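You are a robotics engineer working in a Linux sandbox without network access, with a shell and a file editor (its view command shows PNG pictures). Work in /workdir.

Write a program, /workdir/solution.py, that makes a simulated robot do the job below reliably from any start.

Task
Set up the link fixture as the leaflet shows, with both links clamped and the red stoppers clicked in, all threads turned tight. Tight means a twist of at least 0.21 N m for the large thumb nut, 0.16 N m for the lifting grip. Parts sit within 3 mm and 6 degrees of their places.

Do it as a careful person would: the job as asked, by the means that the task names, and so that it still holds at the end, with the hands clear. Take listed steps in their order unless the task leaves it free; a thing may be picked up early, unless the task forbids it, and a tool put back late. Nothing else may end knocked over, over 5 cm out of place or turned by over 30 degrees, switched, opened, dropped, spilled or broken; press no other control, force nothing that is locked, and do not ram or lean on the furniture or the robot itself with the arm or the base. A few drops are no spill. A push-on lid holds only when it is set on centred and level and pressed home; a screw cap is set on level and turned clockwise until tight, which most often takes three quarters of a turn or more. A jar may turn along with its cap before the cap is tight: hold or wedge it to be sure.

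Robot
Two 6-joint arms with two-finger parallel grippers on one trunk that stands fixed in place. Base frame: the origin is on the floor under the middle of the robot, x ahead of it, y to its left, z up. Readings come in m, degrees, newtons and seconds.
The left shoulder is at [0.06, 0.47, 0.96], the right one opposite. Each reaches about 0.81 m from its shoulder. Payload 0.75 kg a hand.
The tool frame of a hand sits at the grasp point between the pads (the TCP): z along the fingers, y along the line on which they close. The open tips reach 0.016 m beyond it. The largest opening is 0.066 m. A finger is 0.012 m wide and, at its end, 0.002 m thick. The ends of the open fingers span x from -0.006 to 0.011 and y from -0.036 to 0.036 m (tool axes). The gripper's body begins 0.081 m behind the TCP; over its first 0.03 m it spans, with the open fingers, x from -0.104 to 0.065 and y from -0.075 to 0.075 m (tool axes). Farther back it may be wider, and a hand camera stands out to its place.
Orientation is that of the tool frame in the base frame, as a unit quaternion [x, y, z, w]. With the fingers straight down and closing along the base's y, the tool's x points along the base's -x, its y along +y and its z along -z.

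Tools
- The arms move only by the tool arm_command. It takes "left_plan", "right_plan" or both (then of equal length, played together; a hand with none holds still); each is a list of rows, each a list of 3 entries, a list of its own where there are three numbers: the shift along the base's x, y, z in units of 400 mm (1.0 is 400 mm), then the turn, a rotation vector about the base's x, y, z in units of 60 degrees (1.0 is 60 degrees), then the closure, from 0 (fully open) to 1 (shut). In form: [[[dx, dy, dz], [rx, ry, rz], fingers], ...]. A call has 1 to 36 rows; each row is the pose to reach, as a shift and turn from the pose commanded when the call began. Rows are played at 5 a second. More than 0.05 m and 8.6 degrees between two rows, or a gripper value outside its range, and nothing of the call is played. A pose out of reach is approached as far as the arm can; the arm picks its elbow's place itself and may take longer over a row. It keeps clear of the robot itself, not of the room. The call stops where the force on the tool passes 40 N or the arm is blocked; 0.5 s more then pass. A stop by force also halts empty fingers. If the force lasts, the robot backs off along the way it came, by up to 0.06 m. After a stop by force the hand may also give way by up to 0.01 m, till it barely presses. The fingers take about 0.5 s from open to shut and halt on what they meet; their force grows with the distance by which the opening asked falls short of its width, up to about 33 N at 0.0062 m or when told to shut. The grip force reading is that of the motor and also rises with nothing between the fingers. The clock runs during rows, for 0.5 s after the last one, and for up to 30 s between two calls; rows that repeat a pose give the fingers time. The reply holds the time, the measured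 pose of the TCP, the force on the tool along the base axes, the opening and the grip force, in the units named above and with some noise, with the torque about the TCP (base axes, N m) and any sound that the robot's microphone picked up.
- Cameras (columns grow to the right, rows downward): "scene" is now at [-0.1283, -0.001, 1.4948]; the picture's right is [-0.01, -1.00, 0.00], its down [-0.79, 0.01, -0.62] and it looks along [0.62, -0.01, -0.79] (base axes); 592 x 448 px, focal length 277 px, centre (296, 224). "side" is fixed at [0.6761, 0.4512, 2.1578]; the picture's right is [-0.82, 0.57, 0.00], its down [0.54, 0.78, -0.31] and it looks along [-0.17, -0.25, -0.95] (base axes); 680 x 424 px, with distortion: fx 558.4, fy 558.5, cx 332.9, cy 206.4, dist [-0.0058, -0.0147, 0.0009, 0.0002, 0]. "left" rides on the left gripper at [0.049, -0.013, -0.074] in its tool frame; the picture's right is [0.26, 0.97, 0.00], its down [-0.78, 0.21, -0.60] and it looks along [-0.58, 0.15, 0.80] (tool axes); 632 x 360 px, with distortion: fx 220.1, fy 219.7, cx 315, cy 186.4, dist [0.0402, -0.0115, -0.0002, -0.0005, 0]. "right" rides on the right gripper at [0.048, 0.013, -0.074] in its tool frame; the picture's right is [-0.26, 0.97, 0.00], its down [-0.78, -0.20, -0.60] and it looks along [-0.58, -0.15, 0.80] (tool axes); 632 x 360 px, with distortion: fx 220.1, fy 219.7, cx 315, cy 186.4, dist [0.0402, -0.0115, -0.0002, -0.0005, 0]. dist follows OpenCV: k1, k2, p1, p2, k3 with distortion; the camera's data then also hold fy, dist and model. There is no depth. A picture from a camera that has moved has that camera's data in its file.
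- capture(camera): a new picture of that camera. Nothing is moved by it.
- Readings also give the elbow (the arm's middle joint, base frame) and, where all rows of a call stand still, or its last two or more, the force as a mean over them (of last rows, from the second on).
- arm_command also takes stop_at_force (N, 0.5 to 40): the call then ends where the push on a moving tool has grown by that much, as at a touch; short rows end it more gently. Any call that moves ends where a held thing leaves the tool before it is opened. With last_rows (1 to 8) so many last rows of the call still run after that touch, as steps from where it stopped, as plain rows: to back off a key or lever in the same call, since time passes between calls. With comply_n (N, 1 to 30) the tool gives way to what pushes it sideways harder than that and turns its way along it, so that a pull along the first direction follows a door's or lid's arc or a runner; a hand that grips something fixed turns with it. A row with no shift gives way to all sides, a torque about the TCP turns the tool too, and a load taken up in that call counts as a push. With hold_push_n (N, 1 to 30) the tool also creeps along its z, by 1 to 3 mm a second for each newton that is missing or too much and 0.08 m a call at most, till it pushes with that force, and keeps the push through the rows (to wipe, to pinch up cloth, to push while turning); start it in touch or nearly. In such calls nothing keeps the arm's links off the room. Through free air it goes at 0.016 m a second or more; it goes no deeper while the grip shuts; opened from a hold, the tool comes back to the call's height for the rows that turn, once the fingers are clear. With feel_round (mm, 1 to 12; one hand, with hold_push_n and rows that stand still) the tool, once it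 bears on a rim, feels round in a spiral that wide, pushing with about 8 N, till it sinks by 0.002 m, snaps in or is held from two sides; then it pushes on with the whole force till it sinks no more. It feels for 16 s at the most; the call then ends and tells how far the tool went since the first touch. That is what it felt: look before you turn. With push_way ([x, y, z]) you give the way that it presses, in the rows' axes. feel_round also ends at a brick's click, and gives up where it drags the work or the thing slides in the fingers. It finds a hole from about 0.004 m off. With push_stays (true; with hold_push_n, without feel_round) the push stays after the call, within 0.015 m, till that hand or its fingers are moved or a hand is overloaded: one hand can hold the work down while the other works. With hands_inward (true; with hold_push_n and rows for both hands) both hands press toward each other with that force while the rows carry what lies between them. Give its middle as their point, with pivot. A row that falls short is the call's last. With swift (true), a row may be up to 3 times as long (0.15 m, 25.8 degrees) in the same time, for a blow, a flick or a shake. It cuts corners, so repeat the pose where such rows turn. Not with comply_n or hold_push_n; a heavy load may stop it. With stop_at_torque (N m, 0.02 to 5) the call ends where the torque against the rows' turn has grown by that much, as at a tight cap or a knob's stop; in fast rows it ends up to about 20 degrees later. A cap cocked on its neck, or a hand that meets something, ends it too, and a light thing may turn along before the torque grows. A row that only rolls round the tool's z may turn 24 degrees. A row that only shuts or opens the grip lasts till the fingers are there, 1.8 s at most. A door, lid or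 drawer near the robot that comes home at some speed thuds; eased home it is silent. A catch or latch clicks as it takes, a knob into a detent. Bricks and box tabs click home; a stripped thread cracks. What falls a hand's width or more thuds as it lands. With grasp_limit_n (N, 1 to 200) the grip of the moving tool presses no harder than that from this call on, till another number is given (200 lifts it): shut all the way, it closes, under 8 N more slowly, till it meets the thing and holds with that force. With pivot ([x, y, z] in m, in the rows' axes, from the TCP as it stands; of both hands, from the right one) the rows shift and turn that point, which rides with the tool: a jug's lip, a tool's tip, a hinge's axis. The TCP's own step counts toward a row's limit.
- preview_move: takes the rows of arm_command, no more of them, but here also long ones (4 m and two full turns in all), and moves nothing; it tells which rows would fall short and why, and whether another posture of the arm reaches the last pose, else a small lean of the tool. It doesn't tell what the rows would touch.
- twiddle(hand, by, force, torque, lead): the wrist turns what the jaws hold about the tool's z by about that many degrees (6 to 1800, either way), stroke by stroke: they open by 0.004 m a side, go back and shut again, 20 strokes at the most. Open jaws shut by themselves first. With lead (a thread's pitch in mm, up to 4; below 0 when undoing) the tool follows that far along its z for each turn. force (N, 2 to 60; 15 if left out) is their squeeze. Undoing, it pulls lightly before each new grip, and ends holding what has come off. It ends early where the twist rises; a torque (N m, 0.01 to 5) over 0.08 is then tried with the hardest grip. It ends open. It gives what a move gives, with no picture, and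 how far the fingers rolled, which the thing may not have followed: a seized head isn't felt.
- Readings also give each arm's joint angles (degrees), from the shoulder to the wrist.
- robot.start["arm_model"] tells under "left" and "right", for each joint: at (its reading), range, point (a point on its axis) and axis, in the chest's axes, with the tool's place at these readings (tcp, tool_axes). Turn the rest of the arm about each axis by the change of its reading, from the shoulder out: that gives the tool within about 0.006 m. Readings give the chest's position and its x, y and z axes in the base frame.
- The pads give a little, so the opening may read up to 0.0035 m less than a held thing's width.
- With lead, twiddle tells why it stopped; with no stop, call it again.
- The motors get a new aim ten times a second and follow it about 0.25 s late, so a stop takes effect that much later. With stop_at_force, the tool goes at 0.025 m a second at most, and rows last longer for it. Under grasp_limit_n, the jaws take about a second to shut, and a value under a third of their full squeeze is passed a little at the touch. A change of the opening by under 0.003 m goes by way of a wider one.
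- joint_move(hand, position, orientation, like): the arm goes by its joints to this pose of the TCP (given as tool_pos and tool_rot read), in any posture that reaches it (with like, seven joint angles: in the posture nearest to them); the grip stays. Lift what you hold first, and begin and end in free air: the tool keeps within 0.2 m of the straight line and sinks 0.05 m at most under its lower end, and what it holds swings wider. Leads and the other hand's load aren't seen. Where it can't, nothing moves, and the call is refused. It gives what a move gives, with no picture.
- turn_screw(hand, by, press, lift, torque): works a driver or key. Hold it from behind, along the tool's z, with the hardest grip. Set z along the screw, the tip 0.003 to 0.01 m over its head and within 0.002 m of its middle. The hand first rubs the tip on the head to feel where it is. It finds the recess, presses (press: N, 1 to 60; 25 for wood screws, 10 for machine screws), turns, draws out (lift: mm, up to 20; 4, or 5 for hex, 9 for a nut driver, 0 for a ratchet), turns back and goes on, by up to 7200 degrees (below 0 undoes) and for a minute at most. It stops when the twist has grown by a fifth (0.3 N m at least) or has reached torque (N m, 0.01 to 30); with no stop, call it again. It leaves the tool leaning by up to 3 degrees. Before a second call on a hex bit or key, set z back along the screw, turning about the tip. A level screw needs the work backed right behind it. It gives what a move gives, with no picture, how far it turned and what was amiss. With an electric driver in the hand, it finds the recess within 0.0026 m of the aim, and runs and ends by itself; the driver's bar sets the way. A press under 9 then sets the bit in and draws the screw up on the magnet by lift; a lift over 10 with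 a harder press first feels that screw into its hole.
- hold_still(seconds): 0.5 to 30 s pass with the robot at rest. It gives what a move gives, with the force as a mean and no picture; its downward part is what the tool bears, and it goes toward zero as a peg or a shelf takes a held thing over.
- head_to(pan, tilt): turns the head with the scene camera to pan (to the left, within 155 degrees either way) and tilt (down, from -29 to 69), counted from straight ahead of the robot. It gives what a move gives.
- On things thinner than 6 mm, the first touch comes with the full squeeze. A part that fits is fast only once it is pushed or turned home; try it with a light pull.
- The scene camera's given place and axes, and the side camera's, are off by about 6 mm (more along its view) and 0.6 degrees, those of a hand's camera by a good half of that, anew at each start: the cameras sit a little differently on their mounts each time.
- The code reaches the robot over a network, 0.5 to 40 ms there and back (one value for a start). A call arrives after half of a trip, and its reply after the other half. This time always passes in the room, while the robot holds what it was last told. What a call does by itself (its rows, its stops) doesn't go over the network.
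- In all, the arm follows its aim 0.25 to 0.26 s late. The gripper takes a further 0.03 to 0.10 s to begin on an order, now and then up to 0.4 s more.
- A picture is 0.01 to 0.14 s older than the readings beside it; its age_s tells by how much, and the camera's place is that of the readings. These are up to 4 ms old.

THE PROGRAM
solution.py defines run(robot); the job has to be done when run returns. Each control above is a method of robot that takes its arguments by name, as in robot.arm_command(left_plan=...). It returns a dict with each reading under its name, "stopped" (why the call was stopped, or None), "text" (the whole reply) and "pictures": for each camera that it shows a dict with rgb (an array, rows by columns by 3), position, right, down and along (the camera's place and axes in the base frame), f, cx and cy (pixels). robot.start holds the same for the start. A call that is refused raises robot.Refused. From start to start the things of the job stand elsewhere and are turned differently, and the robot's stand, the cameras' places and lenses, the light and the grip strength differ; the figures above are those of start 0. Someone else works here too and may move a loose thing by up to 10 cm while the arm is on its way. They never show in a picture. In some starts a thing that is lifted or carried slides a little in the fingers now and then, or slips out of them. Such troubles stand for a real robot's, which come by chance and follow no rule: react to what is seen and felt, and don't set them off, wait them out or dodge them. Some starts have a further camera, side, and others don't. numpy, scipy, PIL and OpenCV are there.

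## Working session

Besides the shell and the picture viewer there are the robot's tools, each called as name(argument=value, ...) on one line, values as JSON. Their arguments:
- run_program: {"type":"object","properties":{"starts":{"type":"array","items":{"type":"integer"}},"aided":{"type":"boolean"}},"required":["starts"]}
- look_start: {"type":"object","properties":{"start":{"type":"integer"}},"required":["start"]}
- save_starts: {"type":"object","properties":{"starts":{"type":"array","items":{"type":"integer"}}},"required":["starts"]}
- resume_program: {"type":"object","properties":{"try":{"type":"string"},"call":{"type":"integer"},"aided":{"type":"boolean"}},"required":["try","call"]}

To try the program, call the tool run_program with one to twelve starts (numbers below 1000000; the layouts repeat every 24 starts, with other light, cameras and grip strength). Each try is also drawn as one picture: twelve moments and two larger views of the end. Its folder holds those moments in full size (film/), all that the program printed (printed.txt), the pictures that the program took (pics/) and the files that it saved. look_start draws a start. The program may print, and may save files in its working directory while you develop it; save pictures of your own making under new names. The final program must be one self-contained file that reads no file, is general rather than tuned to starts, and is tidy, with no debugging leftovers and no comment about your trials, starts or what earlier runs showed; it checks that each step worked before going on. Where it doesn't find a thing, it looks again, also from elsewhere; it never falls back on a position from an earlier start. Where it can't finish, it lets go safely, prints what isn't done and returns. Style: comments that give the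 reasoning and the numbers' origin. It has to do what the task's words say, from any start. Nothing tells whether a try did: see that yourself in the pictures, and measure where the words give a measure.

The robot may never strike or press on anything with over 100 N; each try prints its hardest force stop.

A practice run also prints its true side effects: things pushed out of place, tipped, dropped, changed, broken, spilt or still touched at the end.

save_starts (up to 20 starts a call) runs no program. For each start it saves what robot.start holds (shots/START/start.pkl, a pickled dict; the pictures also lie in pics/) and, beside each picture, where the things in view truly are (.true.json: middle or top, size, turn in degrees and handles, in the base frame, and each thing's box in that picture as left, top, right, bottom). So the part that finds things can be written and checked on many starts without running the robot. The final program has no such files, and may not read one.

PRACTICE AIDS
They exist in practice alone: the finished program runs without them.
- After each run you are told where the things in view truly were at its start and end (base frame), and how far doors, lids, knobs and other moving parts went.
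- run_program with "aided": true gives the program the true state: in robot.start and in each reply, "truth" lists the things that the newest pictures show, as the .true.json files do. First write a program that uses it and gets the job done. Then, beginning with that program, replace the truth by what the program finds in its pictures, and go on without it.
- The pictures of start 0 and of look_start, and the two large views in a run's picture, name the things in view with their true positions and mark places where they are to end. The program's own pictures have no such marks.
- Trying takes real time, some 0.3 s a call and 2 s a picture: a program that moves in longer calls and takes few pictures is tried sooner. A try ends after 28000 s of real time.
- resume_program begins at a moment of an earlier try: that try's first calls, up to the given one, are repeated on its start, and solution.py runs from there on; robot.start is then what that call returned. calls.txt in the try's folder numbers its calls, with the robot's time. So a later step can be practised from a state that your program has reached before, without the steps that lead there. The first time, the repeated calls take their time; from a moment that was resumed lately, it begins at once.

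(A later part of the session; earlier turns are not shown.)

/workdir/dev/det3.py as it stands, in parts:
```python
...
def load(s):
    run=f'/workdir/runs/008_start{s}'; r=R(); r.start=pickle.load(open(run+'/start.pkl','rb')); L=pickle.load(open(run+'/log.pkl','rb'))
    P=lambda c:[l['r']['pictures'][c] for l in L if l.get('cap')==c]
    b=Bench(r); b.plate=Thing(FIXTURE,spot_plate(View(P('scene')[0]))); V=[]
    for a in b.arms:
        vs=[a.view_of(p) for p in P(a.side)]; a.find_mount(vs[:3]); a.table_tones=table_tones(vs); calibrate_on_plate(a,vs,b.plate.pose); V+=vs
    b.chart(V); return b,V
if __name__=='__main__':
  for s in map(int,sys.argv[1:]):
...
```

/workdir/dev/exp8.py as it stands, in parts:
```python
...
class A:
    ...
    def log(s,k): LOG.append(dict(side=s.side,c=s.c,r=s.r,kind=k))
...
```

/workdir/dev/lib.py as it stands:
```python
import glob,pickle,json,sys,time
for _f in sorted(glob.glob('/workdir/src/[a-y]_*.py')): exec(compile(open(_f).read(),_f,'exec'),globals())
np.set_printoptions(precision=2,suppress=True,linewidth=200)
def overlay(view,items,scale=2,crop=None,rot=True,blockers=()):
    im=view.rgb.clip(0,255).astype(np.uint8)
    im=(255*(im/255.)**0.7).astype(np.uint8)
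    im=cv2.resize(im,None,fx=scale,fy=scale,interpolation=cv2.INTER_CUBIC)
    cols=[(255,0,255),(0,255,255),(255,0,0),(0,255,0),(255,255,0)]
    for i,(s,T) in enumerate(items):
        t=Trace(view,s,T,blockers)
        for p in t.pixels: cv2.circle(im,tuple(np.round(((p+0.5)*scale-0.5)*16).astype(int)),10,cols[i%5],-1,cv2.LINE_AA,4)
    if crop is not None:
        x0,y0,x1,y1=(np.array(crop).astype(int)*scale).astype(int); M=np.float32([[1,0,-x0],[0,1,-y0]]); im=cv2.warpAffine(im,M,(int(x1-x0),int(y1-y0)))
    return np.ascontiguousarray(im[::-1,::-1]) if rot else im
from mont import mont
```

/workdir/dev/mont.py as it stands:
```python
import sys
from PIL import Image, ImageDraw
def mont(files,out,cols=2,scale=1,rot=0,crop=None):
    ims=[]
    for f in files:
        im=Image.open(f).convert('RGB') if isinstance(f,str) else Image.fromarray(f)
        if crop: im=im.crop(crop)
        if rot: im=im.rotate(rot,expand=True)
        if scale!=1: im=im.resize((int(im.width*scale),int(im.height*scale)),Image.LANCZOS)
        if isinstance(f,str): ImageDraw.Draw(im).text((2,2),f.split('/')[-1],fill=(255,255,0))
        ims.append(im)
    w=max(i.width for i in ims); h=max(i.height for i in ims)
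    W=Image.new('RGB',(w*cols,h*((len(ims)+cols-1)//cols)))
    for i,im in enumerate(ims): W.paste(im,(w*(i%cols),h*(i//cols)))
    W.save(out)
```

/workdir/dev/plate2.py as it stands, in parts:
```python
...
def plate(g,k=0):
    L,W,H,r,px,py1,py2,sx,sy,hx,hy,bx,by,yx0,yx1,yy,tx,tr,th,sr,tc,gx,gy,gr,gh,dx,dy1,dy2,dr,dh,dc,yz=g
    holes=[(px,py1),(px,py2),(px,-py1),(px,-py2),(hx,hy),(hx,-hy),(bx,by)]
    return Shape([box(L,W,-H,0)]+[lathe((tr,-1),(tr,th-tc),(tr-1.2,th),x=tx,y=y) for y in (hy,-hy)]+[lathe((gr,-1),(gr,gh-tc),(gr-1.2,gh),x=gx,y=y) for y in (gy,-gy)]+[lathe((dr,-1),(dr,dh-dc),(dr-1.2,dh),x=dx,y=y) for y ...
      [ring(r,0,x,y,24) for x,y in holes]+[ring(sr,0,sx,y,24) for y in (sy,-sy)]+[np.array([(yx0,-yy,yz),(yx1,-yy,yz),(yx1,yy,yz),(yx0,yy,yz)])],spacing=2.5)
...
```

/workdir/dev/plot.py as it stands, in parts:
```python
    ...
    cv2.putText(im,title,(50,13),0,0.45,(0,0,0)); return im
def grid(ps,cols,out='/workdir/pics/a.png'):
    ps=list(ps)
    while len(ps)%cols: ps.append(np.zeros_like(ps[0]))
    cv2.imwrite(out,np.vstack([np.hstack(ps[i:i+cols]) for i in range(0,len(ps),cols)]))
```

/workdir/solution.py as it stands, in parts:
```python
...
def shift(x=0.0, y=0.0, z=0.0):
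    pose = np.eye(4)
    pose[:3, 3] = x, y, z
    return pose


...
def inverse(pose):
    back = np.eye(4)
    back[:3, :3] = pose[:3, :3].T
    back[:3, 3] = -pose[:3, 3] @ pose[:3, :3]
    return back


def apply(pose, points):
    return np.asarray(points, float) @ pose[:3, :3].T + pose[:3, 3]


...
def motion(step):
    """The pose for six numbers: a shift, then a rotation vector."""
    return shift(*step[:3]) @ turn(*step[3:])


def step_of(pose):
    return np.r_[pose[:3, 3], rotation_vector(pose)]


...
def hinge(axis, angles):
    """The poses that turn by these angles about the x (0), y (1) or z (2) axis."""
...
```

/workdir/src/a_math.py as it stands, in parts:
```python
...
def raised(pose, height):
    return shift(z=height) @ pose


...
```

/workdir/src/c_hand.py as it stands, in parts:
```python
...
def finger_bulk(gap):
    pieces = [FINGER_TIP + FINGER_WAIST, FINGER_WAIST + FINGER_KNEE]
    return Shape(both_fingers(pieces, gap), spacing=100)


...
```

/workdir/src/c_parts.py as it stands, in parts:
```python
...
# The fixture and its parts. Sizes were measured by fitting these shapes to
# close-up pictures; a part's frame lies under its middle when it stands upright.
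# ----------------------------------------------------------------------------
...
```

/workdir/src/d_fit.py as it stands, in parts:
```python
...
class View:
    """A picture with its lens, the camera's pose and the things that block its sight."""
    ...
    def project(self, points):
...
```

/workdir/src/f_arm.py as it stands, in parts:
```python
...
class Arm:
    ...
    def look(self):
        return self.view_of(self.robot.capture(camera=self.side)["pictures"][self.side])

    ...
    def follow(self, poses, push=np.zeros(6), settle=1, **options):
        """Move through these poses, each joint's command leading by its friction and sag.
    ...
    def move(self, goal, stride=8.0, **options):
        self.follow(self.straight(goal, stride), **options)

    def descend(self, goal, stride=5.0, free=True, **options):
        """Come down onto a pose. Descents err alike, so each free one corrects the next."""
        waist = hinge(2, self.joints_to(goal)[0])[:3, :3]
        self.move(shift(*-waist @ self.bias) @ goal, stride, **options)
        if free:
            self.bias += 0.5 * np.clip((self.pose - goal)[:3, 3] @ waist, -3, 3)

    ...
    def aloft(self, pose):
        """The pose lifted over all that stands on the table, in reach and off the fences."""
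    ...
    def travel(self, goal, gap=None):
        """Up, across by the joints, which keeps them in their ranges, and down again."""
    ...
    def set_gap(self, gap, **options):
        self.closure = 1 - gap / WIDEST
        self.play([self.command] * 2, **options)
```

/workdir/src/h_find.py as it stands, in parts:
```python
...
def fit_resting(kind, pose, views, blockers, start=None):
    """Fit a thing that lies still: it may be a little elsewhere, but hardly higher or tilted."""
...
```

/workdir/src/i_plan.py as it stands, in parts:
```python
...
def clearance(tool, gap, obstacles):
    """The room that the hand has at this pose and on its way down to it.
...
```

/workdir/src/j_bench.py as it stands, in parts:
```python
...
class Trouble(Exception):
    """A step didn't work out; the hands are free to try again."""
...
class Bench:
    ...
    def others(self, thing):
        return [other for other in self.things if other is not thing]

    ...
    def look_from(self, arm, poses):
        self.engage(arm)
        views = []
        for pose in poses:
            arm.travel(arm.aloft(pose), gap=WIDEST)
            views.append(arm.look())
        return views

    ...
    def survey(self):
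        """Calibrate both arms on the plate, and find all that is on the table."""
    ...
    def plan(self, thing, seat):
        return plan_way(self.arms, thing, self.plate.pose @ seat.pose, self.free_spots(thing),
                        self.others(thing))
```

```bash
cd /workdir && cat > src/k_hold.py <<'EOF'
# ----------------------------------------------------------------------------
# Picking a part up, holding it and putting it down.
# ----------------------------------------------------------------------------

HOVER = 35.0  # the last stretch to and from a grasp is plumb


def lookout(arm, tool):
    """A pose aloft from which the camera sees the place of this grasp."""
    rise = (arm.aloft(tool) - tool)[2, 3]
    return arm.aloft(shift(*-0.8 * rise * tool[:2, 2]) @ tool)


def opening(grasp, tool, obstacles):
    """The widest useful opening that keeps the fingers off their neighbours."""
    gaps = [grasp.width + extra for extra in OPEN_BY]
    return next((gap for gap in gaps if clearance(tool, gap, obstacles) > 4), gaps[-1])


def refit(bench, thing, views):
    """Update a resting thing's pose from new views; tells whether they show it there."""
    blockers = bench.blockers(thing)
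    fit = fit_resting(thing.kind, thing.pose, views, blockers)
    snap("refit", views[-1], [(thing, fit.pose)], fit.match, fit.share, fit.step)  #DBG
    if fit.match > 0.35:
        thing.pose = fit.pose
    return fit.match > 0.35


def pick_up(bench, thing, pick):
    grasp, arm = pick.grasp, pick.grasp.arm
    thing.pose = pick.pose
    views = bench.look_from(arm, [lookout(arm, thing.pose @ grasp.tool)])
    if not refit(bench, thing, views):
        raise Trouble(f"the {thing.kind.name} is no longer where it was")
    tool = thing.pose @ grasp.tool
    arm.travel(raised(tool, HOVER), opening(grasp, tool, bench.others(thing)))
    arm.descend(raised(tool, 12))
    if not refit(bench, thing, [*views, arm.look()]):
        raise Trouble(f"the {thing.kind.name} is no longer where it was")
    arm.descend(thing.pose @ grasp.tool)
    arm.set_gap(0)
    say("closed", arm.gap, grasp.width, arm.reading[arm.side + "_grip_force"], step_of(inverse(arm.pose) @ thing.pose @ grasp.tool))  #DBG
    if not -5 < arm.gap - grasp.width < 2:
        arm.set_gap(grasp.width + OPEN_BY[-1])
        raise Trouble(f"the fingers didn't close on the {thing.kind.name}")
    hold = bench.hold = Hold(bench, thing, grasp)
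    hold.check(arm.look())
    arm.move(raised(arm.pose, HOVER))
    return hold


class Hold:
    """A part in a hand; inside is the part's pose in the tool frame."""

    def __init__(self, bench, thing, grasp):
        self.bench, self.thing, self.grasp, self.arm = bench, thing, grasp, grasp.arm
        # The pads centre and square the part; only offsets along them survive the squeeze.
        pad = shift(*thing.kind.pad)
        offset = step_of(inverse(self.arm.pose @ pad) @ thing.pose @ grasp.tool @ pad)
        self.inside = pad @ motion(offset * (1, 0, 1, 0, 1, 0)) @ inverse(grasp.tool @ pad)
        self.arm.load = apply(self.inside, thing.shape.corners)

    @property
    def pose(self):
        return self.arm.pose @ self.inside

    def tool_for(self, pose, height=0.0):
        return raised(pose, height) @ inverse(self.inside)

    def height_over(self, pose):
        return (self.pose - pose)[2, 3]

    def check(self, view):
        """See that the part is still held, and how."""
        if self.arm.gap < self.grasp.width - 6:
            raise Trouble(f"the {self.thing.kind.name} slipped out of the fingers")
        pad = view.tool @ shift(*self.thing.kind.pad)
        fit = Fit(self.thing.shape, [view], view.tool @ self.inside, pad, (0.6, 0.3, 0.4, 0.7, 0.7, 0.7))
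        snap("held", view, [(self.thing, fit.pose)], fit.match, fit.share, fit.step, self.arm.gap)  #DBG
        self.thing.pose = fit.pose
        self.inside = inverse(view.tool) @ fit.pose

    def release(self):
        self.thing.pose = self.pose
        self.arm.set_gap(opening(self.grasp, self.arm.pose, self.bench.others(self.thing)))
        self.arm.load, self.bench.hold = np.zeros((0, 3)), None

    def set_down(self, pose):
        arm = self.arm
        arm.travel(self.tool_for(pose, HOVER))
        arm.descend(self.tool_for(pose, 10))
        self.check(arm.look())
        arm.descend(self.tool_for(pose, -2.5), stride=3, free=False)
        say("down", step_of(inverse(pose) @ self.pose), arm.force)  #DBG
        self.release()
        self.thing.pose = pose
        arm.move(raised(arm.pose, HOVER))
        if not refit(self.bench, self.thing, [arm.look()]):
            raise Trouble(f"the {self.thing.kind.name} didn't stay where it was set down")


EOF
cat > src/l_mount.py <<'EOF'
# ----------------------------------------------------------------------------
# Fitting a held part to its seat.
# ----------------------------------------------------------------------------

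def sight(hold, place):
    """Look at part and plate together; gives the pose of this place on the plate as seen."""
    bench, view = hold.bench, hold.arm.look()
    hold.check(view)
    fit = Fit(PLATE, [view], bench.plate.pose, shift(*view.tool[:3, 3]), (1, 1, 0.7, 0.15, 0.15, 0.2),
              bench.blockers(bench.plate))
    snap("plate", view, [(bench.plate, fit.pose), (hold.thing, hold.thing.pose)], fit.match, fit.seen, fit.step)  #DBG
    return fit.pose @ place


def stir(hold, goal, height, radius):
    """Bear down lightly and circle: the part drops in where it passes its hole or peg."""
    shares = np.linspace(0, 1, 25)[1:]
    spiral = radius * np.minimum(1, np.minimum(2 * shares, 6 - 6 * shares)) * np.exp(6j * np.pi * shares)
    hold.arm.follow([shift(z.real, z.imag) @ hold.tool_for(goal, height) for z in spiral],
                    push=np.array([0, 0, -4.0, 0, 0, 0]))


def insert(hold, seat, place, rest=0.0):
    """Lower the part into its hole or onto its pegs, till it is no higher than rest."""
    arm = hold.arm
    goal = hold.bench.plate.pose @ place
    off = lambda: hinge(2, -arm.joints[0])[:3, :3] @ (hold.pose - goal)[:3, 3]  #DBG
    arm.travel(hold.tool_for(goal, seat.entry + 20))
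    for _ in range(6):
        arm.descend(hold.tool_for(goal, seat.entry + 5))
        goal = sight(hold, place)
        say("over", off(), arm.force)  #DBG
        arm.descend(hold.tool_for(goal, seat.entry - 6), stride=2.5, free=False)
        say("probe", off(), arm.force)  #DBG
        if hold.height_over(goal) > seat.entry - 3:
            sight(hold, place)  #DBG
            stir(hold, goal, hold.height_over(goal), 2.0)
            say("stirred", off(), arm.force)  #DBG
        if hold.height_over(goal) < seat.entry - 2:
            arm.descend(hold.tool_for(goal, rest - 4), stride=3, free=False)
            say("lowered", off(), arm.force, arm.reading.get("sound"))  #DBG
            if hold.height_over(goal) > rest + 1.5:
                stir(hold, goal, hold.height_over(goal) - 2, 1.0)
                say("stirred", off(), arm.force)  #DBG
                arm.descend(hold.tool_for(goal, rest - 4), stride=3, free=False)
                say("lowered", off(), arm.force, arm.reading.get("sound"))  #DBG
            if hold.height_over(goal) < rest + 2.5:
                return goal
        sight(hold, place)  #DBG
        arm.move(hold.tool_for(goal, seat.entry + 15))
    raise Trouble(f"the {seat.name} wouldn't go in")


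EOF
cat > dev/harness.py <<'EOF'
# ---- development harness
import os, pickle, io, time, base64, traceback
_N=[0]; _T=[0.0]; _OUT={}
def _f(name,mode):
    if name not in _OUT: _OUT[name]=open(name,mode)
    return _OUT[name]
def _fmt(a):
    if isinstance(a,(float,np.floating)): return '%.2f'%a
    if isinstance(a,np.ndarray) or (isinstance(a,(list,tuple)) and a and isinstance(a[0],float)): return '['+' '.join('%.1f'%v if abs(v)>=0.95 else ('%.2f'%v).replace('0.','.') for v in np.ravel(a))+']'
    return str(a)
def say(*a):
    f=_f('say.txt','w'); f.write('%d %.0fs '%(_N[0],_T[0])+' '.join(map(_fmt,a))+'\n'); f.flush()
def _rec(d):
    f=_f('log.pkl','wb'); pickle.dump(d,f); f.flush()
def snap(tag,view,items,*a):
    say(tag,*a)
    _rec(dict(snap=tag,n=_N[0],side=view.arm.side,pose=view.pose,tool=view.tool,gap=view.arm.gap,items=[(t.kind.name,p) for t,p in items]))
def _named():
    return {**{'k'+k.name:k for k in PARTS+[FIXTURE,RACK,STAND]},**{'h'+k.name:k.shape for k in PARTS+[FIXTURE,RACK,STAND]},**{'s'+s.name:s for s in SEATS}}
def checkpoint(bench):
    ids={id(v):k for k,v in _named().items()}; ids[id(bench.robot)]='robot'
    with open('ck_%d.pkl'%_N[0],'wb') as f:
        p=pickle.Pickler(f); p.persistent_id=lambda o:ids.get(id(o)); p.dump(bench)
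def restore(data,robot):
    u=pickle.Unpickler(io.BytesIO(data))
    class U(pickle.Unpickler):
        def persistent_load(s,k): return robot if k=='robot' else _named()[k]
        def find_class(s,m,n): return globals()[n] if m=='soldev' else super().find_class(m,n)
    return U(io.BytesIO(data)).load()
import sys,types
_m=sys.modules['soldev']=types.ModuleType('soldev')
for _c in (Bench,Arm,Thing,Kind,Shape,Hold,Grasp): _c.__module__='soldev'; setattr(_m,_c.__name__,_c)
class Spy:
    def __init__(s,robot): s._r=robot; s.start=robot.start; s.Refused=robot.Refused; _rec(dict(n=0,name='start',r=s._lean(robot.start)))
    def _lean(s,r): return {**r,'pictures':{c:{k:v for k,v in p.items() if k!='rgb'} for c,p in (r.get('pictures') or {}).items()}}
    def __getattr__(s,name):
        def call(**kw):
            try: r=getattr(s._r,name)(**kw)
            except s.Refused as e: say('REFUSED',name,e); raise
            _N[0]+=1; _T[0]=r.get('time_s',_T[0]); _rec(dict(n=_N[0],name=name,kw=kw,r=s._lean(r)))
            extra=[l for l in r['text'].split('\n') if l and not l.startswith(('left','right','time_s','chest','head'))]
            if name!='capture' and (extra or r.get('stopped')): say('TEXT',r.get('stopped'),extra)
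            return r
        return call
def begin(robot):
    robot=Spy(robot); say(os.getcwd())
    if RESUME:
        _N[0]=RESUME[0]; return restore(base64.b64decode(RESUME[1]),robot)
    bench=Bench(robot); bench.hold=None; bench.survey()
    say('survey',len(bench.loose),[len(a.sightings) for a in bench.arms],bench.plate.pose[:3,3]); checkpoint(bench)
    return bench
EOF
cat > build.py <<'EOF'
import sys,glob,base64,re
src=''.join(open(f).read() for f in sorted(glob.glob('/workdir/src/[a-y]_*.py')))
if sys.argv[1]=='final':
    out=''.join(l for l in src.splitlines(True) if '#DBG' not in l).rstrip()+'\n'
else:
    res=None
    if len(sys.argv)>2: res=(int(sys.argv[3]),base64.b64encode(open(f'/workdir/runs/{sys.argv[2]}/ck_{sys.argv[3]}.pkl','rb').read()).decode())
    out=src+f'RESUME={res!r}\n'+open('/workdir/dev/harness.py').read()+open(f'/workdir/dev/{sys.argv[1]}.py').read()
compile(out,'solution.py','exec'); open('/workdir/solution.py','w').write(out); print(len(out.splitlines()),'lines')
EOF
cat > dev/exp9.py <<'EOF'
def bring(bench,seat):
    for _ in range(4):
        plans=[(bench.plan(t,seat),t) for t in bench.loose if t.kind is seat.kind]
        if not plans: raise Trouble('none')
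        (cost,chain),thing=min(plans,key=lambda e:e[0][0])
        if not chain: raise Trouble('no plan')
        say('==',seat.name,cost,[(h.grasp.arm.side,h.grasp.lean) for h in chain[::2]],thing.middle); checkpoint(bench)
        bench.last=thing
        hold=pick_up(bench,thing,chain[0])
        if len(chain)==2: return hold,inverse(bench.plate.pose)@chain[1].pose
        hold.set_down(chain[1].pose)
def run(robot):
    t0=time.time(); bench=begin(robot)
    for seat in SEATS[:16]:
        try:
            hold,place=bring(bench,seat); arm=hold.arm
            goal=insert(hold,seat,place,rest=3 if seat.kind is STOPPER else 0)
            if seat.kind is STOPPER:
                for f in (5,10,15,20,25):
                    arm.follow([hold.tool_for(goal,-2)],push=np.array([0,0,-f,0,0,0.]),settle=2); say('push',f,hold.height_over(goal),arm.force)
                    if 'click' in arm.reading['text']: break
                arm.follow([hold.tool_for(goal,-2)])
            sight(hold,place)
            hold.release(); hold.thing.pose=bench.plate.pose@place; hold.thing.seat=seat
            arm.move(raised(arm.pose,HOVER)); refit(bench,hold.thing,[arm.look()]); hold.thing.pose=bench.plate.pose@place
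        except (Trouble,Stopped) as e:
            say('TROUBLE',e)
            if bench.hold: break
            bench.working.move(raised(bench.working.pose,20))
    checkpoint(bench); say('end wall',time.time()-t0)
EOF
python build.py exp9
```

```text
1537 lines
```

run_program(starts=[0,3,14])

```text
start 0: the program ran to its end; ended at 428 s after 259 calls; force stops 1, the hardest at 40 N; side effects: none; picture: runs/009_start0/film.png
truly, at the start (base frame, m): locating pin middle [0.348, 0.277, 0.758], turned -37.0 degrees; locating pin middle [0.63, 0.438, 0.758], turned -116.0 degrees; locating pin middle [0.441, 0.415, 0.758], turned 56.0 degrees; locating pin middle [0.437, 0.166, 0.758], turned 56.0 degrees; heel post middle [0.464, 0.362, 0.766], turned 22.0 degrees; heel post middle [0.388, 0.092, 0.766], turned 90.0 degrees; datum ball pin middle [0.352, 0.038, 0.765], turned -39.0 degrees; setting block middle [0.442, -0.359, 0.752], turned 158.0 degrees; milled link middle [0.532, 0.508, 0.748], turned -14.0 degrees; fixture strap middle [0.361, -0.051, 0.746], turned 23.0 degrees; thick washer middle [0.389, -0.19, 0.758], turned -89.0 degrees; milled link middle [0.73, 0.36, 0.748], turned -77.0 degrees; fixture strap middle [0.597, -0.308, 0.746], turned 161.0 degrees; thick washer middle [0.39, -0.246, 0.758], turned -89.0 degrees; chip stopper middle [0.706, 0.166, 0.749], turned 132.0 degrees; chip stopper middle [0.442, -0.054, 0.749], turned -8.0 degrees
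truly, at the end (base frame, m): locating pin middle [0.507, 0.099, 0.767], turned -42.0 degrees; locating pin middle [0.507, -0.005, 0.767], turned -156.0 degrees; locating pin middle [0.507, -0.059, 0.767], turned 58.0 degrees; locating pin middle [0.507, 0.045, 0.767], turned 45.0 degrees; heel post middle [0.588, 0.072, 0.775], turned 69.0 degrees; heel post middle [0.588, -0.032, 0.775], turned 39.0 degrees; datum ball pin middle [0.608, -0.102, 0.774], turned -70.0 degrees; setting block middle [0.442, -0.359, 0.752], turned 158.0 degrees; milled link middle [0.532, 0.508, 0.748], turned -14.0 degrees; fixture strap middle [0.361, -0.051, 0.746], turned 23.0 degrees; thick washer middle [0.389, -0.19, 0.758], turned -89.0 degrees; milled link middle [0.73, 0.36, 0.748], turned -77.0 degrees; fixture strap middle [0.597, -0.308, 0.746], turned 161.0 degrees; thick washer middle [0.39, -0.246, 0.758], turned -89.0 degrees; chip stopper middle [0.492, 0.147, 0.767], turned 102.0 degrees; chip stopper middle [0.492, -0.107, 0.766], turned -17.0 degrees

start 3: the program ran to its end; ended at 226 s after 135 calls; force stops 0; side effects: none; picture: runs/009_start3/film.png
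truly, at the start (base frame, m): locating pin middle [0.389, 0.199, 0.758], turned -53.0 degrees; locating pin middle [0.441, 0.29, 0.758], turned -28.0 degrees; locating pin middle [0.386, 0.1, 0.758], turned 8.0 degrees; locating pin middle [0.429, 0.216, 0.758], turned -122.0 degrees; heel post middle [0.756, 0.317, 0.766], turned 165.0 degrees; heel post middle [0.676, 0.467, 0.766], turned -102.0 degrees; datum ball pin middle [0.422, 0.144, 0.765], turned 49.0 degrees; setting block middle [0.43, -0.007, 0.752], turned 5.0 degrees; milled link middle [0.414, 0.433, 0.748], turned 129.0 degrees; fixture strap middle [0.613, -0.155, 0.746], turned 106.0 degrees; thick washer middle [0.398, -0.137, 0.758], turned -93.0 degrees; milled link middle [0.504, 0.526, 0.748], turned -157.0 degrees; fixture strap middle [0.476, -0.282, 0.746], turned -69.0 degrees; thick washer middle [0.394, -0.192, 0.758], turned -93.0 degrees; chip stopper middle [0.347, 0.268, 0.749], turned -53.0 degrees; chip stopper middle [0.405, 0.041, 0.749], turned -69.0 degrees
truly, at the end (base frame, m): locating pin middle [0.507, 0.095, 0.767], turned -52.0 degrees; locating pin middle [0.34, 0.17, 0.749], turned -155.0 degrees; locating pin middle [0.507, 0.045, 0.767], turned 19.0 degrees; locating pin middle [0.507, -0.009, 0.767], turned -109.0 degrees; heel post middle [0.756, 0.317, 0.766], turned 165.0 degrees; heel post middle [0.676, 0.467, 0.766], turned -102.0 degrees; datum ball pin middle [0.422, 0.144, 0.765], turned 49.0 degrees; setting block middle [0.43, -0.007, 0.752], turned 5.0 degrees; milled link middle [0.414, 0.433, 0.748], turned 129.0 degrees; fixture strap middle [0.613, -0.155, 0.746], turned 106.0 degrees; thick washer middle [0.398, -0.137, 0.758], turned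 -93.0 degrees; milled link middle [0.504, 0.526, 0.748], turned -157.0 degrees; fixture strap middle [0.476, -0.282, 0.746], turned -69.0 degrees; thick washer middle [0.394, -0.192, 0.758], turned -93.0 degrees; chip stopper middle [0.347, 0.268, 0.749], turned -53.0 degrees; chip stopper middle [0.405, 0.041, 0.749], turned -69.0 degrees

start 14: the program ran to its end; ended at 155 s after 82 calls; force stops 0; side effects: fx pin2 is still touched; fx pin2 does not stay where it was left; picture: runs/009_start14/film.png
truly, at the start (base frame, m): locating pin middle [0.47, 0.432, 0.758], turned 120.0 degrees; locating pin middle [0.687, 0.113, 0.758], turned 13.0 degrees; locating pin middle [0.46, 0.299, 0.758], turned -170.0 degrees; locating pin middle [0.681, 0.071, 0.758], turned 16.0 degrees; heel post middle [0.63, 0.204, 0.766], turned 100.0 degrees; heel post middle [0.416, -0.011, 0.766], turned 51.0 degrees; datum ball pin middle [0.691, 0.197, 0.765], turned 102.0 degrees; setting block middle [0.517, -0.343, 0.752], turned 73.0 degrees; milled link middle [0.394, 0.425, 0.748], turned -152.0 degrees; fixture strap middle [0.374, 0.047, 0.746], turned 94.0 degrees; thick washer middle [0.471, -0.181, 0.758], turned -77.0 degrees; milled link middle [0.411, 0.23, 0.748], turned -48.0 degrees; fixture strap middle [0.585, -0.25, 0.746], turned 20.0 degrees; thick washer middle [0.484, -0.235, 0.758], turned -77.0 degrees; chip stopper middle [0.394, 0.35, 0.749], turned -6.0 degrees; chip stopper middle [0.589, 0.21, 0.749], turned 1.0 degrees
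truly, at the end (base frame, m): locating pin middle [0.47, 0.432, 0.758], turned 120.0 degrees; locating pin middle [0.687, 0.113, 0.758], turned 13.0 degrees; locating pin middle [0.506, -0.008, 0.782], turned 134.0 degrees; locating pin middle [0.681, 0.071, 0.758], turned 16.0 degrees; heel post middle [0.63, 0.204, 0.766], turned 100.0 degrees; heel post middle [0.416, -0.011, 0.766], turned 51.0 degrees; datum ball pin middle [0.691, 0.197, 0.765], turned 102.0 degrees; setting block middle [0.517, -0.343, 0.752], turned 73.0 degrees; milled link middle [0.394, 0.425, 0.748], turned -152.0 degrees; fixture strap middle [0.374, 0.047, 0.746], turned 94.0 degrees; thick washer middle [0.471, -0.181, 0.758], turned -77.0 degrees; milled link middle [0.411, 0.23, 0.748], turned -48.0 degrees; fixture strap middle [0.585, -0.25, 0.746], turned 20.0 degrees; thick washer middle [0.484, -0.235, 0.758], turned -77.0 degrees; chip stopper middle [0.394, 0.35, 0.749], turned -6.0 degrees; chip stopper middle [0.589, 0.21, 0.749], turned 1.0 degrees
```

```bash
cd /workdir; head -c 9000 runs/009_start0/say.txt
```

```text
0 0s /workdir/runs/009_start0
69 121s survey 19 [12, 10] [550.4 8.7 763.0]
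69 121s == locating pin at x -43, y -25 mm on the plate 2.74 [('left', 25)] [630.5 427.0 759.1]
72 140s refit 0.62 1.00 [1.2 .02 -.61 .01 -.32 -.31]
75 144s refit 0.55 1.00 [-.32 .32 .55 .01 -.22 -.17]
77 147s closed 16.20 18.00 32.90 [-.63 -.62 -.06 .17 -.29 .10]
78 147s held 0.58 0.78 [-.31 .17 -.20 .42 1.0 -.21] 16.20
82 155s held 0.69 0.79 [-.06 .04 .07 -.24 .26 .11] 16.20
82 155s plate 0.85 319.09 [.01 .70 -.32 .01 -.13 .03]
82 155s over [2.1 -.63 20.1] [-3.5 3.3 .80]
83 158s probe [.45 -.92 8.5] [2.3 -3.4 2.1]
84 159s lowered [.93 -.77 .25] [-.70 .30 8.8] None
85 159s held 0.51 0.77 [-.23 .10 .25 -.00 -.32 .01] 16.20
85 159s plate 0.85 302.05 [.26 .75 -.36 .01 -.19 .01]
88 163s refit 0.78 0.72 [.31 .40 -.37 .09 -.15 -.25]
88 163s == locating pin at x -43, y 25 mm on the plate 2.51 [('left', 15)] [437.3 154.9 757.9]
90 166s refit 0.67 1.00 [.45 -.20 -.32 -.01 -.02 -.68]
93 170s refit 0.65 1.00 [-.17 .47 .79 -.19 .11 1.2]
95 173s closed 16.40 18.00 33.30 [1.0 -1.6 -.35 -.07 -.16 .26]
96 173s held 0.66 0.79 [-.35 .11 -.31 .57 .26 -.15] 16.40
100 181s held 0.68 0.79 [.07 .02 -.26 -.12 -.56 .01] 16.40
100 181s plate 0.83 310.88 [-.33 .62 .28 .03 .07 .01]
100 181s over [-1.4 -.35 15.6] [-.20 -1.0 -.30]
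101 182s probe [.89 -.53 7.9] [-5.1 4.9 1.1]
102 184s lowered [1.3 -.45 -.28] [-3.3 3.2 6.7] None
103 184s held 0.57 0.79 [.03 -.01 -.17 -.15 -.36 .03] 16.40
103 184s plate 0.82 232.99 [-.04 .75 .32 .05 .11 .02]
106 187s refit 0.84 0.78 [.51 .33 -.72 .03 -.07 .39]
106 187s == locating pin at x -43, y -79 mm on the plate 4.19 [('left', 30)] [441.5 404.1 758.9]
108 192s refit 0.66 1.00 [.87 -.16 -.51 -.03 -.30 -.58]
111 196s refit 0.66 1.00 [-.17 .33 .40 -.01 -.10 -1.5]
113 199s closed 16.40 18.00 33.30 [.41 1.1 1.5 -.13 -.12 -.17]
114 199s held 0.63 0.80 [-.13 .30 -.43 .26 .73 -.16] 16.40
118 208s held 0.66 0.80 [.18 -.07 -.04 -.12 .60 .06] 16.40
118 208s plate 0.89 197.94 [.14 .30 -.38 .06 -.13 .07]
118 208s over [-1.9 -.32 18.0] [-5.1 6.2 .90]
119 210s probe [.34 -.47 7.2] [2.1 -3.7 2.5]
120 211s lowered [1.6 -.57 .03] [-1.0 1.5 11.5] None
121 211s held 0.50 0.80 [-.33 -.07 .15 .11 .43 -.06] 16.40
121 211s plate 0.87 168.97 [.40 .67 -.44 .07 -.16 .06]
124 214s refit 0.75 0.71 [.51 -.06 -.91 .01 -.09 .64]
124 214s == locating pin at x -43, y 79 mm on the plate 2.56 [('left', 10)] [348.8 265.7 758.6]
126 219s refit 0.64 1.00 [.16 -.26 -1.1 .01 -.09 -1.0]
129 224s refit 0.61 1.00 [-.10 .34 .91 -.06 -.12 4.9]
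131 227s closed 16.60 18.00 33.70 [-1.5 -.44 .42 .13 -.10 .12]
132 227s held 0.58 0.77 [.11 .12 -.01 -.02 .18 -.02] 16.60
136 235s held 0.62 0.77 [.04 -.03 -.17 .29 .23 -.05] 16.60
136 235s plate 0.82 308.74 [-.18 .37 -.14 .10 -.07 .03]
136 235s over [.13 .20 17.2] [-5.2 3.4 1.0]
137 237s probe [.26 -.84 8.7] [2.4 -1.7 .40]
138 239s lowered [.56 -.50 -.39] [-1.1 .50 9.2] None
139 239s held 0.50 0.78 [-.30 -.04 .05 .04 -1.1 -.01] 16.60
139 239s plate 0.84 288.08 [-.36 .71 -.01 .13 -.11 .04]
142 242s refit 0.79 0.80 [.16 .27 -.07 .10 -.09 -1.4]
142 242s == heel post at x 38, y -52 mm on the plate 4.02 [('right', 35)] [388.7 81.0 765.1]
145 252s refit 0.72 1.00 [.66 .40 -.25 .14 -.27 3.6]
148 256s refit 0.65 1.00 [-.04 -.06 .40 .53 -.22 1.0]
150 259s closed 18.80 20.00 32.90 [-1.3 .35 -2.2 -.04 -.23 -.16]
151 259s held 0.47 0.82 [-1.6 -.18 .28 .14 -.64 -.08] 18.80
155 266s held 0.45 0.81 [-.47 -.08 .23 -.17 1.6 .11] 18.80
155 266s plate 0.79 225.40 [.65 -.06 .05 -.02 -.07 .00]
155 266s over [-.20 .39 18.6] [-4.8 -5.4 -.50]
156 268s probe [1.6 .55 14.6] [5.2 5.6 .20]
157 268s held 0.31 0.80 [.12 .03 .27 -.18 .04 .11] 18.80
157 268s plate 0.78 218.79 [.54 -.11 -.13 -.01 -.05 -.01]
158 274s stirred [-1.2 -.11 14.8] [-5.8 -7.6 6.5]
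159 274s held 0.41 0.80 [-.15 .00 -.14 .03 .86 -.05] 18.80
159 274s plate 0.79 218.48 [.66 -.22 -.06 -.03 -.02 -.04]
162 277s held 0.45 0.80 [-.12 .12 .12 -.44 .24 .26] 18.80
162 277s plate 0.79 227.52 [.49 -.05 .32 -.03 -.07 .01]
162 277s over [-.39 .31 18.8] [-.30 -.80 -.30]
163 279s probe [.91 -.52 9.0] [-2.0 -3.7 .70]
164 280s lowered [1.0 -.80 .72] [1.5 1.7 4.7] None
165 280s held 0.31 0.79 [.29 -.08 .07 -.30 -1.4 .32] 18.80
165 280s plate 0.76 172.90 [.70 -.10 -.14 -.05 -.17 -.07]
168 284s refit 0.69 0.30 [1.7 -.08 -1.0 .21 -.13 1.4]
168 284s == heel post at x 38, y 52 mm on the plate 3.60 [('left', 25)] [464.4 350.6 765.5]
171 292s refit 0.77 1.00 [1.0 -.17 -.62 -.01 -.08 -3.9]
174 297s refit 0.73 1.00 [-.32 .41 .89 -.46 .07 1.0]
176 299s closed 18.60 20.00 33.20 [-.55 -1.0 -.10 .02 -.13 -.15]
177 299s held 0.71 0.79 [-.92 .26 .09 .63 2.2 -.26] 18.60
181 308s held 0.56 0.78 [-.24 .14 .50 -.12 .16 .04] 18.60
181 308s plate 0.70 172.94 [-.33 .40 -.16 .06 -.03 .07]
181 308s over [.11 -.09 13.5] [2.0 -.30 -.30]
182 310s probe [.59 .70 10.4] [7.9 -6.8 -1.8]
183 312s lowered [1.0 1.1 .35] [-.10 -.90 6.0] None
184 312s held 0.24 0.78 [.11 -.07 .24 -.55 .13 .34] 18.50
184 312s plate 0.64 116.76 [-.24 .68 -.32 .08 -.17 .07]
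187 315s refit 0.74 0.66 [.41 .12 -.48 .14 -.09 4.9]
187 315s TROUBLE none
188 316s == datum ball pin at x 58, y -122 mm on the plate 2.89 [('right', 25)] [352.2 26.9 765.2]
191 326s refit 0.78 1.00 [.69 .67 -1.0 -.01 .13 -1.4]
194 330s refit 0.64 1.00 [-.42 -.58 1.3 .04 -.15 2.5]
196 333s closed 16.70 18.00 33.40 [-2.6 .45 -3.0 -.01 -.19 -.07]
197 333s held 0.57 0.80 [-.86 -.09 .37 -.31 .61 .15] 16.70
201 340s held 0.70 0.80 [-.34 -.15 .72 .28 .17 -.09] 16.70
201 340s plate 0.84 88.89 [.60 -.08 .09 .23 -.14 .08]
201 340s over [.29 -.16 17.6] [-5.4 -3.7 .70]
202 342s probe [.58 -.20 9.9] [1.9 1.2 2.2]
203 344s lowered [1.0 -.40 1.8] [-3.2 -1.9 7.3] None
204 350s stirred [.93 -.06 1.8] [1.4 .40 3.0]
205 351s lowered [1.4 -.26 1.6] [-2.5 -2.3 13.7] None
206 351s held 0.59 0.80 [-.04 .02 .18 -.17 -.08 .07] 16.70
206 351s plate 0.75 81.52 [.73 -.30 .31 -.03 .10 .08]
209 354s refit 0.80 0.72 [.81 .36 -.68 -.16 .56 1.0]
209 354s == red stopper at x -58, y -127 mm on the plate 2.50 [('right', 15)] [442.5 -65.3 748.1]
211 357s refit 0.85 1.00 [.49 .56 -1.4 .04 -.04 1.3]
214 361s refit 0.74 1.00 [.29 -.05 1.0 -.13 -.08 -3.2]
216 364s closed 16.80 18.00 32.80 [1.3 .07 -.74 .01 .16 .02]
217 364s held 0.76 0.61 [-1.5 -.40 .00 -.14 -.31 -.02] 16.80
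221 371s held 0.71 0.61 [.06 .09 .01 .08 -.06 -.02] 16.80
221 371s plate 0.72 178.88 [.24 -.32 .07 -.07 -.13 -.01]
221 371s over [-.41 .53 14.5] [.10 .90 1.5]
222 373s probe [.71 .10 5.7] [-.60 .20 3.9]
223 374s lowered [2.1 .45 1.4] [-1.9 -3.9 2.8] None
224 375s TEXT None ['heard: snap']
224 375s push 5 0.51 [3.6 1.9 12.7]
225 376s push 10 0.56 [5.2 3.9 15.8]
226 378s push 15 0.63 [.09 -1.5 14.1]
227 379s push 20 0.62 [5.1 3.3 20.7]
228 380s push 25 0.64 [4.8 2.5 25.0]
230 381s held 0.75 0.61 [-.11 -.03 .10 .29 -.06 -.08] 16.80
230 381s plate 0.68 127.25 [.24 -.19 -.18 -.17 -.24 -.09]
233 384s refit 0.88 0.77 [.47 -.03 -.01 -.16 .07 .45]
233 384s == red stopper at x -58, y 127 mm on the plate 4.68 [('left', 40)] [706.8 154.5 748.8]
236 393s refit 0.81 1.00 [1.9 -.07 -1.7 .03 -.14 -.34]
239 397s refit 0.75 1.00 [-.35 .31 .78 -.24 -.55 -.53]
241 400s closed 16.40 18.00 33.00 [-3.7 -.20 -1.0 .00 -.18 -.14]
242 400s held 0.40 0.68 [-1.2 .34 -.28 -.30 -.13 .15] 16.40
246 408s held 0.54 0.68 [.05 .12 -.43 -.37 -.71 .24] 16.40
246 408s plate 0.82 263.46 [-.02 .60 -.33 .10 -.11 .13]
246 408s over [1.3 -.02 16.0] [-2.6 1.7 2.2]
247 411s probe [1.9 -2.4 5.2] [-4.1 2.2 4.6]
248 412s lowered [2.5 -2.4 5.0] [-3.1 -2.2 12.0] None
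249 418s stirred [.60 -2.2 5.3] [3.3 -5.0 -1.6]
250 419s lowered [2.4 -2.4 5.0] [-11.4 5.5 13.0] None
251 420s push 5 5.02 [-1.1 -1.4 14.7]
252 422s push 10 4.93 [-1.6 -.47 19.9]
253 423s push 15 5.03 [-4.7 .40 18.7]
254 424s push 20 5.01 [-2.5 -1.6 21.0]
255 425s push 25 4.91 [-.36 -2.4 28.9]
257 426s held 0.51 0.68 [.06 -.16 -.28 -.10 -1.4 .15] 16.60
257 426s plate 0.84 234.52 [.39 .51 -.33 .11 -.10 .14]
258 427s TEXT stopped in row 1 (left hand): the force on the tool passed its limit at 40 N (the readings are from after the stop); the commanded pose is now the measured one ['stops so far: 1, the hardest at 40 N', 'stopped in row 1 (left hand): the force on the tool passed its limit at 40 N (the readings are from after the stop); the commanded pose is now the measured one']
259 428s TEXT None ['stops so far: 1, the hardest at 40 N']
259 428s TROUBLE stopped in row 1 (left hand): the force on the tool passed its limit at 40 N (the readings are from after the stop); the commanded pose is now the measured one
259 428s end wall 657.20
```

```bash
cd /workdir && cat > dev/sn.py <<'EOF'
from lib import *
from PIL import Image
def records(run):
    f=open(f'/workdir/runs/{run}/log.pkl','rb'); out=[]
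    while True:
        try: out.append(pickle.load(f))
        except Exception: return out
KINDS={k.name:k for k in PARTS+[FIXTURE,RACK,STAND]}
def picture(run,L,n):
    c=[l for l in L if l.get('name')=='capture' and l['n']<=n][-1]; cam=c['kw']['camera']
    return {**c['r']['pictures'][cam],'rgb':np.array(Image.open(f"/workdir/runs/{run}/pics/{c['n']:03d}_{cam}.png").convert('RGB'))}
def view_at(run,L,s):
    v=View(picture(run,L,s['n'])); v.pose=s['pose']; v.tool=s['tool']; v.blockers=[(finger_bulk(s['gap']),s['tool'])]; return v
if __name__=='__main__':
    # sn.py half scale run:n,n,n ...   (n- for no overlay)
    half,scale=int(sys.argv[1]),float(sys.argv[2]); ims=[]
    for a in sys.argv[3:]:
        run,ns=a.split(':'); L=records(run)
        for n in ns.split(','):
            bare=n.endswith('-'); n=int(n.rstrip('-'))
            s=[l for l in L if 'snap' in l and l['n']<=n][-1]; v=view_at(run,L,s); items=[(KINDS[k].shape,p) for k,p in s['items']]
            c=v.project(apply(items[-1][1],items[-1][0].middle))
            im=overlay(v,[] if bare else items,scale,np.r_[c-half,c+half] if half else None); cv2.putText(im,f"{run[4:]} {s['n']}",(2,12),0,.45,(255,255,0)); ims.append(im)
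    mont(ims,'/workdir/pics/a.png',cols=max(1,min(len(ims),int(1300//ims[0].shape[1]))))
EOF
cd dev; export OMP_NUM_THREADS=1; python sn.py 55 2.8 009_start0:242,246,257,181; tail -n 12 ../runs/009_start3/say.txt; echo; sed -n 2,32p ../runs/009_start14/say.txt | cut -d' ' -f1,3-
```

```text
120 206s lowered [1.4 -.25 .06] [-2.0 1.3 4.0] None
121 206s held 0.49 0.80 [.03 .04 .04 -.07 -.45 .03] 16.40
121 206s plate 0.83 165.18 [.17 .40 -.52 -.01 .02 .07]
124 210s refit 0.78 0.72 [.08 .01 -.54 -.04 -.17 1.9]
124 210s == locating pin at x -43, y 79 mm on the plate 2.50 [('left', 15)] [441.6 300.5 758.2]
126 214s refit 0.57 1.00 [.48 -.23 -.59 -.07 -.17 -1.6]
129 218s refit 0.54 1.00 [-.21 .14 .87 -.10 -.19 -1.0]
131 220s closed 16.60 18.00 33.30 [.89 1.5 .56 .03 .01 -.07]
132 220s held 0.56 0.80 [-.40 .08 .05 .05 -.07 .00] 16.60
134 226s TEXT stopped in row 13 (left hand): the held thing left the tool; the commanded pose is now the measured one ['heard: thud', 'stopped in row 13 (left hand): the held thing left the tool; the commanded pose is now the measured one']
135 226s TROUBLE stopped in row 13 (left hand): the held thing left the tool; the commanded pose is now the measured one
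135 226s end wall 292.32

69 survey 20 [10, 10] [562.2 23.8 763.0]
69 == locating pin at x -43, y -25 mm on the plate 2.97 [('left', 20)] [472.2 302.3 758.6]
72 refit 0.68 1.00 [-.00 .24 -.44 -.07 -.17 -1.8]
75 refit 0.59 1.00 [-.42 .35 1.0 .20 -.12 -.17]
77 closed 16.40 18.00 32.90 [-.34 1.0 -1.2 -.18 .07 -.10]
78 held 0.53 0.79 [-.00 .01 .16 .40 -.07 -.16] 16.40
82 TROUBLE the locating pin slipped out of the fingers
82 end wall 186.46Traceback (most recent call last):
  File "/workdir/dev/sn.py", line 21, in <module>
    s=[l for l in L if 'snap' in l and l['n']<=n][-1]; v=view_at(run,L,s); items=[(KINDS[k].shape,p) for k,p in s['items']]
                                                         ~~~~~~~^^^^^^^^^
  File "/workdir/dev/sn.py", line 13, in view_at
    v=View(picture(run,L,s['n'])); v.pose=s['pose']; v.tool=s['tool']; v.blockers=[(finger_bulk(s['gap']),s['tool'])]; return v
           ~~~~~~~^^^^^^^^^^^^^^
  File "/workdir/dev/sn.py", line 11, in picture
    return {**c['r']['pictures'][cam],'rgb':np.array(Image.open(f"/workdir/runs/{run}/pics/{c['n']:03d}_{cam}.png").convert('RGB'))}
                                                     ~~~~~~~~~~^^^^^^^^^^^^^^^^^^^^^^^^^^^^^^^^^^^^^^^^^^^^^^^^^^^^
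    fp = builtins.open(filename, "rb")
FileNotFoundError: [Errno 2] No such file or directory: '/workdir/runs/009_start0/pics/242_left.png'
```

View /workdir/pics/a.png

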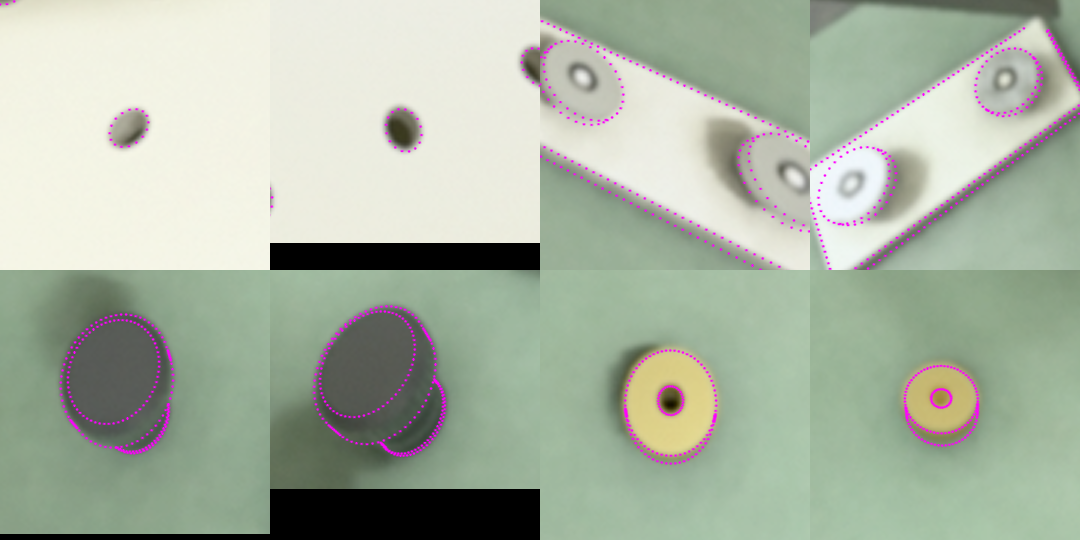

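```bash
cd /workdir && ls runs/009_start0/pics/*.png | xargs -n1 basename | tr '\n' ' '; cd dev; export OMP_NUM_THREADS=1; python - <<'EOF'
from sn import *
for run,a,b in (('009_start14',76,83),('009_start3',130,136),('009_start0',254,260)):
  for l in records(run):
    if 'name' in l and a<=l['n']<=b and l['name']!='capture':
        r=l['r']; print(l['n'],l['name'],len(l['kw'].get('left_plan',[])),r['time_s'],r['left_tool_pos'],r['left_finger_gap'],r['left_grip_force'],r['left_force'],r['left_torque'],r.get('heard'))
EOF
python sn.py 55 2.8 009_start14:78; python mont.py 2>/dev/null; python -c "
from mont import mont
mont(['/workdir/runs/009_start14/pics/078_left.png','/workdir/runs/009_start14/pics/082_left.png'],'/workdir/pics/a.png',rot=180)"
```

```text
000_left.png 000_right.png 000_scene.png 000_side.png 008_scene.png 010_left.png 013_left.png 015_left.png 018_left.png 020_left.png 023_left.png 025_left.png 028_left.png 030_left.png 033_left.png 037_left.png 039_left.png 042_left.png 044_left.png 047_left.png 051_right.png 054_right.png 056_right.png 059_right.png 061_right.png 064_right.png 066_right.png 069_right.png 071_right.png 074_right.png 078_right.png 080_right.png 083_right.png 085_right.png 088_right.png 092_left.png 096_left.png 099_left.png 104_left.png 107_left.png 111_left.png 113_left.png 116_left.png 120_left.png 124_left.png 128_left.png 131_left.png 134_left.png 137_left.png 140_left.png 145_left.png 148_left.png 151_left.png 154_left.png 157_left.png 160_left.png 165_left.png 168_left.png 171_left.png 175_right.png 178_right.png 181_right.png 186_right.png 188_right.png 190_right.png 194_right.png 197_right.png 200_right.png 204_left.png 207_left.png 210_left.png 215_left.png 218_left.png 221_left.png 226_right.png 229_right.png 232_right.png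 236_right.png 242_right.png 245_right.png 247_right.png 250_right.png 254_right.png 258_right.png 267_right.png 271_right.png 274_left.png 277_left.png 280_left.png 285_left.png 296_left.png 76 arm_command 5 145.5 [0.4595, 0.3013, 0.7735] 0.032 0.1 [0.8, -0.9, 2.0] [0.08, 0.08, 0.07] None
77 arm_command 2 146.6 [0.4594, 0.3007, 0.7733] 0.0164 32.9 [0.8, 1.3, 5.9] [0.13, 0.12, 0.06] None
79 arm_command 7 148.6 [0.4581, 0.3007, 0.8051] 0.0065 33.4 [0.1, 0.9, -3.2] [-0.05, -0.09, -0.03] None
80 arm_command 20 153.2 [0.5041, -0.0011, 0.8123] 0.0065 33.3 [0.4, 0.4, 1.2] [0.07, 0.05, 0.01] None
81 arm_command 5 154.8 [0.5084, -0.0038, 0.8098] 0.0062 33.1 [-6.1, 4.3, 7.5] [0.06, 0.17, -0.03] None
130 arm_command 5 219.3 [0.4397, 0.2865, 0.7727] 0.0319 0.1 [0.6, -0.4, 2.0] [0.06, 0.1, 0.0] None
131 arm_command 2 220.4 [0.4397, 0.2864, 0.7726] 0.0166 33.3 [-0.4, 0.4, 5.5] [0.09, 0.19, 0.05] None
133 arm_command 7 222.4 [0.4399, 0.2862, 0.8078] 0.0166 33.1 [-0.6, -0.2, -3.0] [-0.09, -0.12, 0.0] None
134 arm_command 15 225.5 [0.5056, 0.1528, 0.8545] 0.0 25.8 [1.7, -2.3, -1.2] [-0.05, -0.09, -0.01] thud
135 joint_move 0 226.2 [0.5055, 0.1531, 0.8547] 0.0 26.1 [0.2, 0.4, -0.2] [-0.03, 0.02, -0.01] None
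254 arm_command 3 423.8 [0.4893, 0.1506, 0.7795] 0.0166 33.0 [-1.9, -2.2, 20.9] [-0.1, -0.06, 0.09] None
255 arm_command 3 425.0 [0.4894, 0.1506, 0.7794] 0.0166 33.2 [0.2, -2.1, 29.3] [-0.21, 0.03, -0.2] None
256 arm_command 2 425.9 [0.4894, 0.1504, 0.7795] 0.0166 32.8 [-8.6, 3.9, 11.9] [0.06, -0.08, 0.06] None
258 arm_command 2 426.8 [0.489, 0.1503, 0.7797] 0.0235 0.8 [0.3, -1.0, 2.8] [-0.01, -0.13, 0.02] None
259 joint_move 0 427.5 [0.4896, 0.1499, 0.78] 0.0232 0.0 [-0.4, 0.3, -0.5] [-0.02, 0.0, -0.03] NoneTraceback (most recent call last):
  File "/workdir/dev/sn.py", line 21, in <module>
    s=[l for l in L if 'snap' in l and l['n']<=n][-1]; v=view_at(run,L,s); items=[(KINDS[k].shape,p) for k,p in s['items']]
                                                         ~~~~~~~^^^^^^^^^
  File "/workdir/dev/sn.py", line 13, in view_at
    v=View(picture(run,L,s['n'])); v.pose=s['pose']; v.tool=s['tool']; v.blockers=[(finger_bulk(s['gap']),s['tool'])]; return v
           ~~~~~~~^^^^^^^^^^^^^^
  File "/workdir/dev/sn.py", line 11, in picture
    return {**c['r']['pictures'][cam],'rgb':np.array(Image.open(f"/workdir/runs/{run}/pics/{c['n']:03d}_{cam}.png").convert('RGB'))}
                                                     ~~~~~~~~~~^^^^^^^^^^^^^^^^^^^^^^^^^^^^^^^^^^^^^^^^^^^^^^^^^^^^
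    fp = builtins.open(filename, "rb")
FileNotFoundError: [Errno 2] No such file or directory: '/workdir/runs/009_start14/pics/078_left.png'
Traceback (most recent call last):
  File "<string>", line 3, in <module>
    mont(['/workdir/runs/009_start14/pics/078_left.png','/workdir/runs/009_start14/pics/082_left.png'],'/workdir/pics/a.png',rot=180)
    ~~~~^^^^^^^^^^^^^^^^^^^^^^^^^^^^^^^^^^^^^^^^^^^^^^^^^^^^^^^^^^^^^^^^^^^^^^^^^^^^^^^^^^^^^^^^^^^^^^^^^^^^^^^^^^^^^^^^^^^^^^^^^^^^^
  File "/workdir/dev/mont.py", line 6, in mont
    im=Image.open(f).convert('RGB') if isinstance(f,str) else Image.fromarray(f)
       ~~~~~~~~~~^^^
FileNotFoundError: [Errno 2] No such file or directory: '/workdir/runs/009_start14/pics/078_left.png'
```

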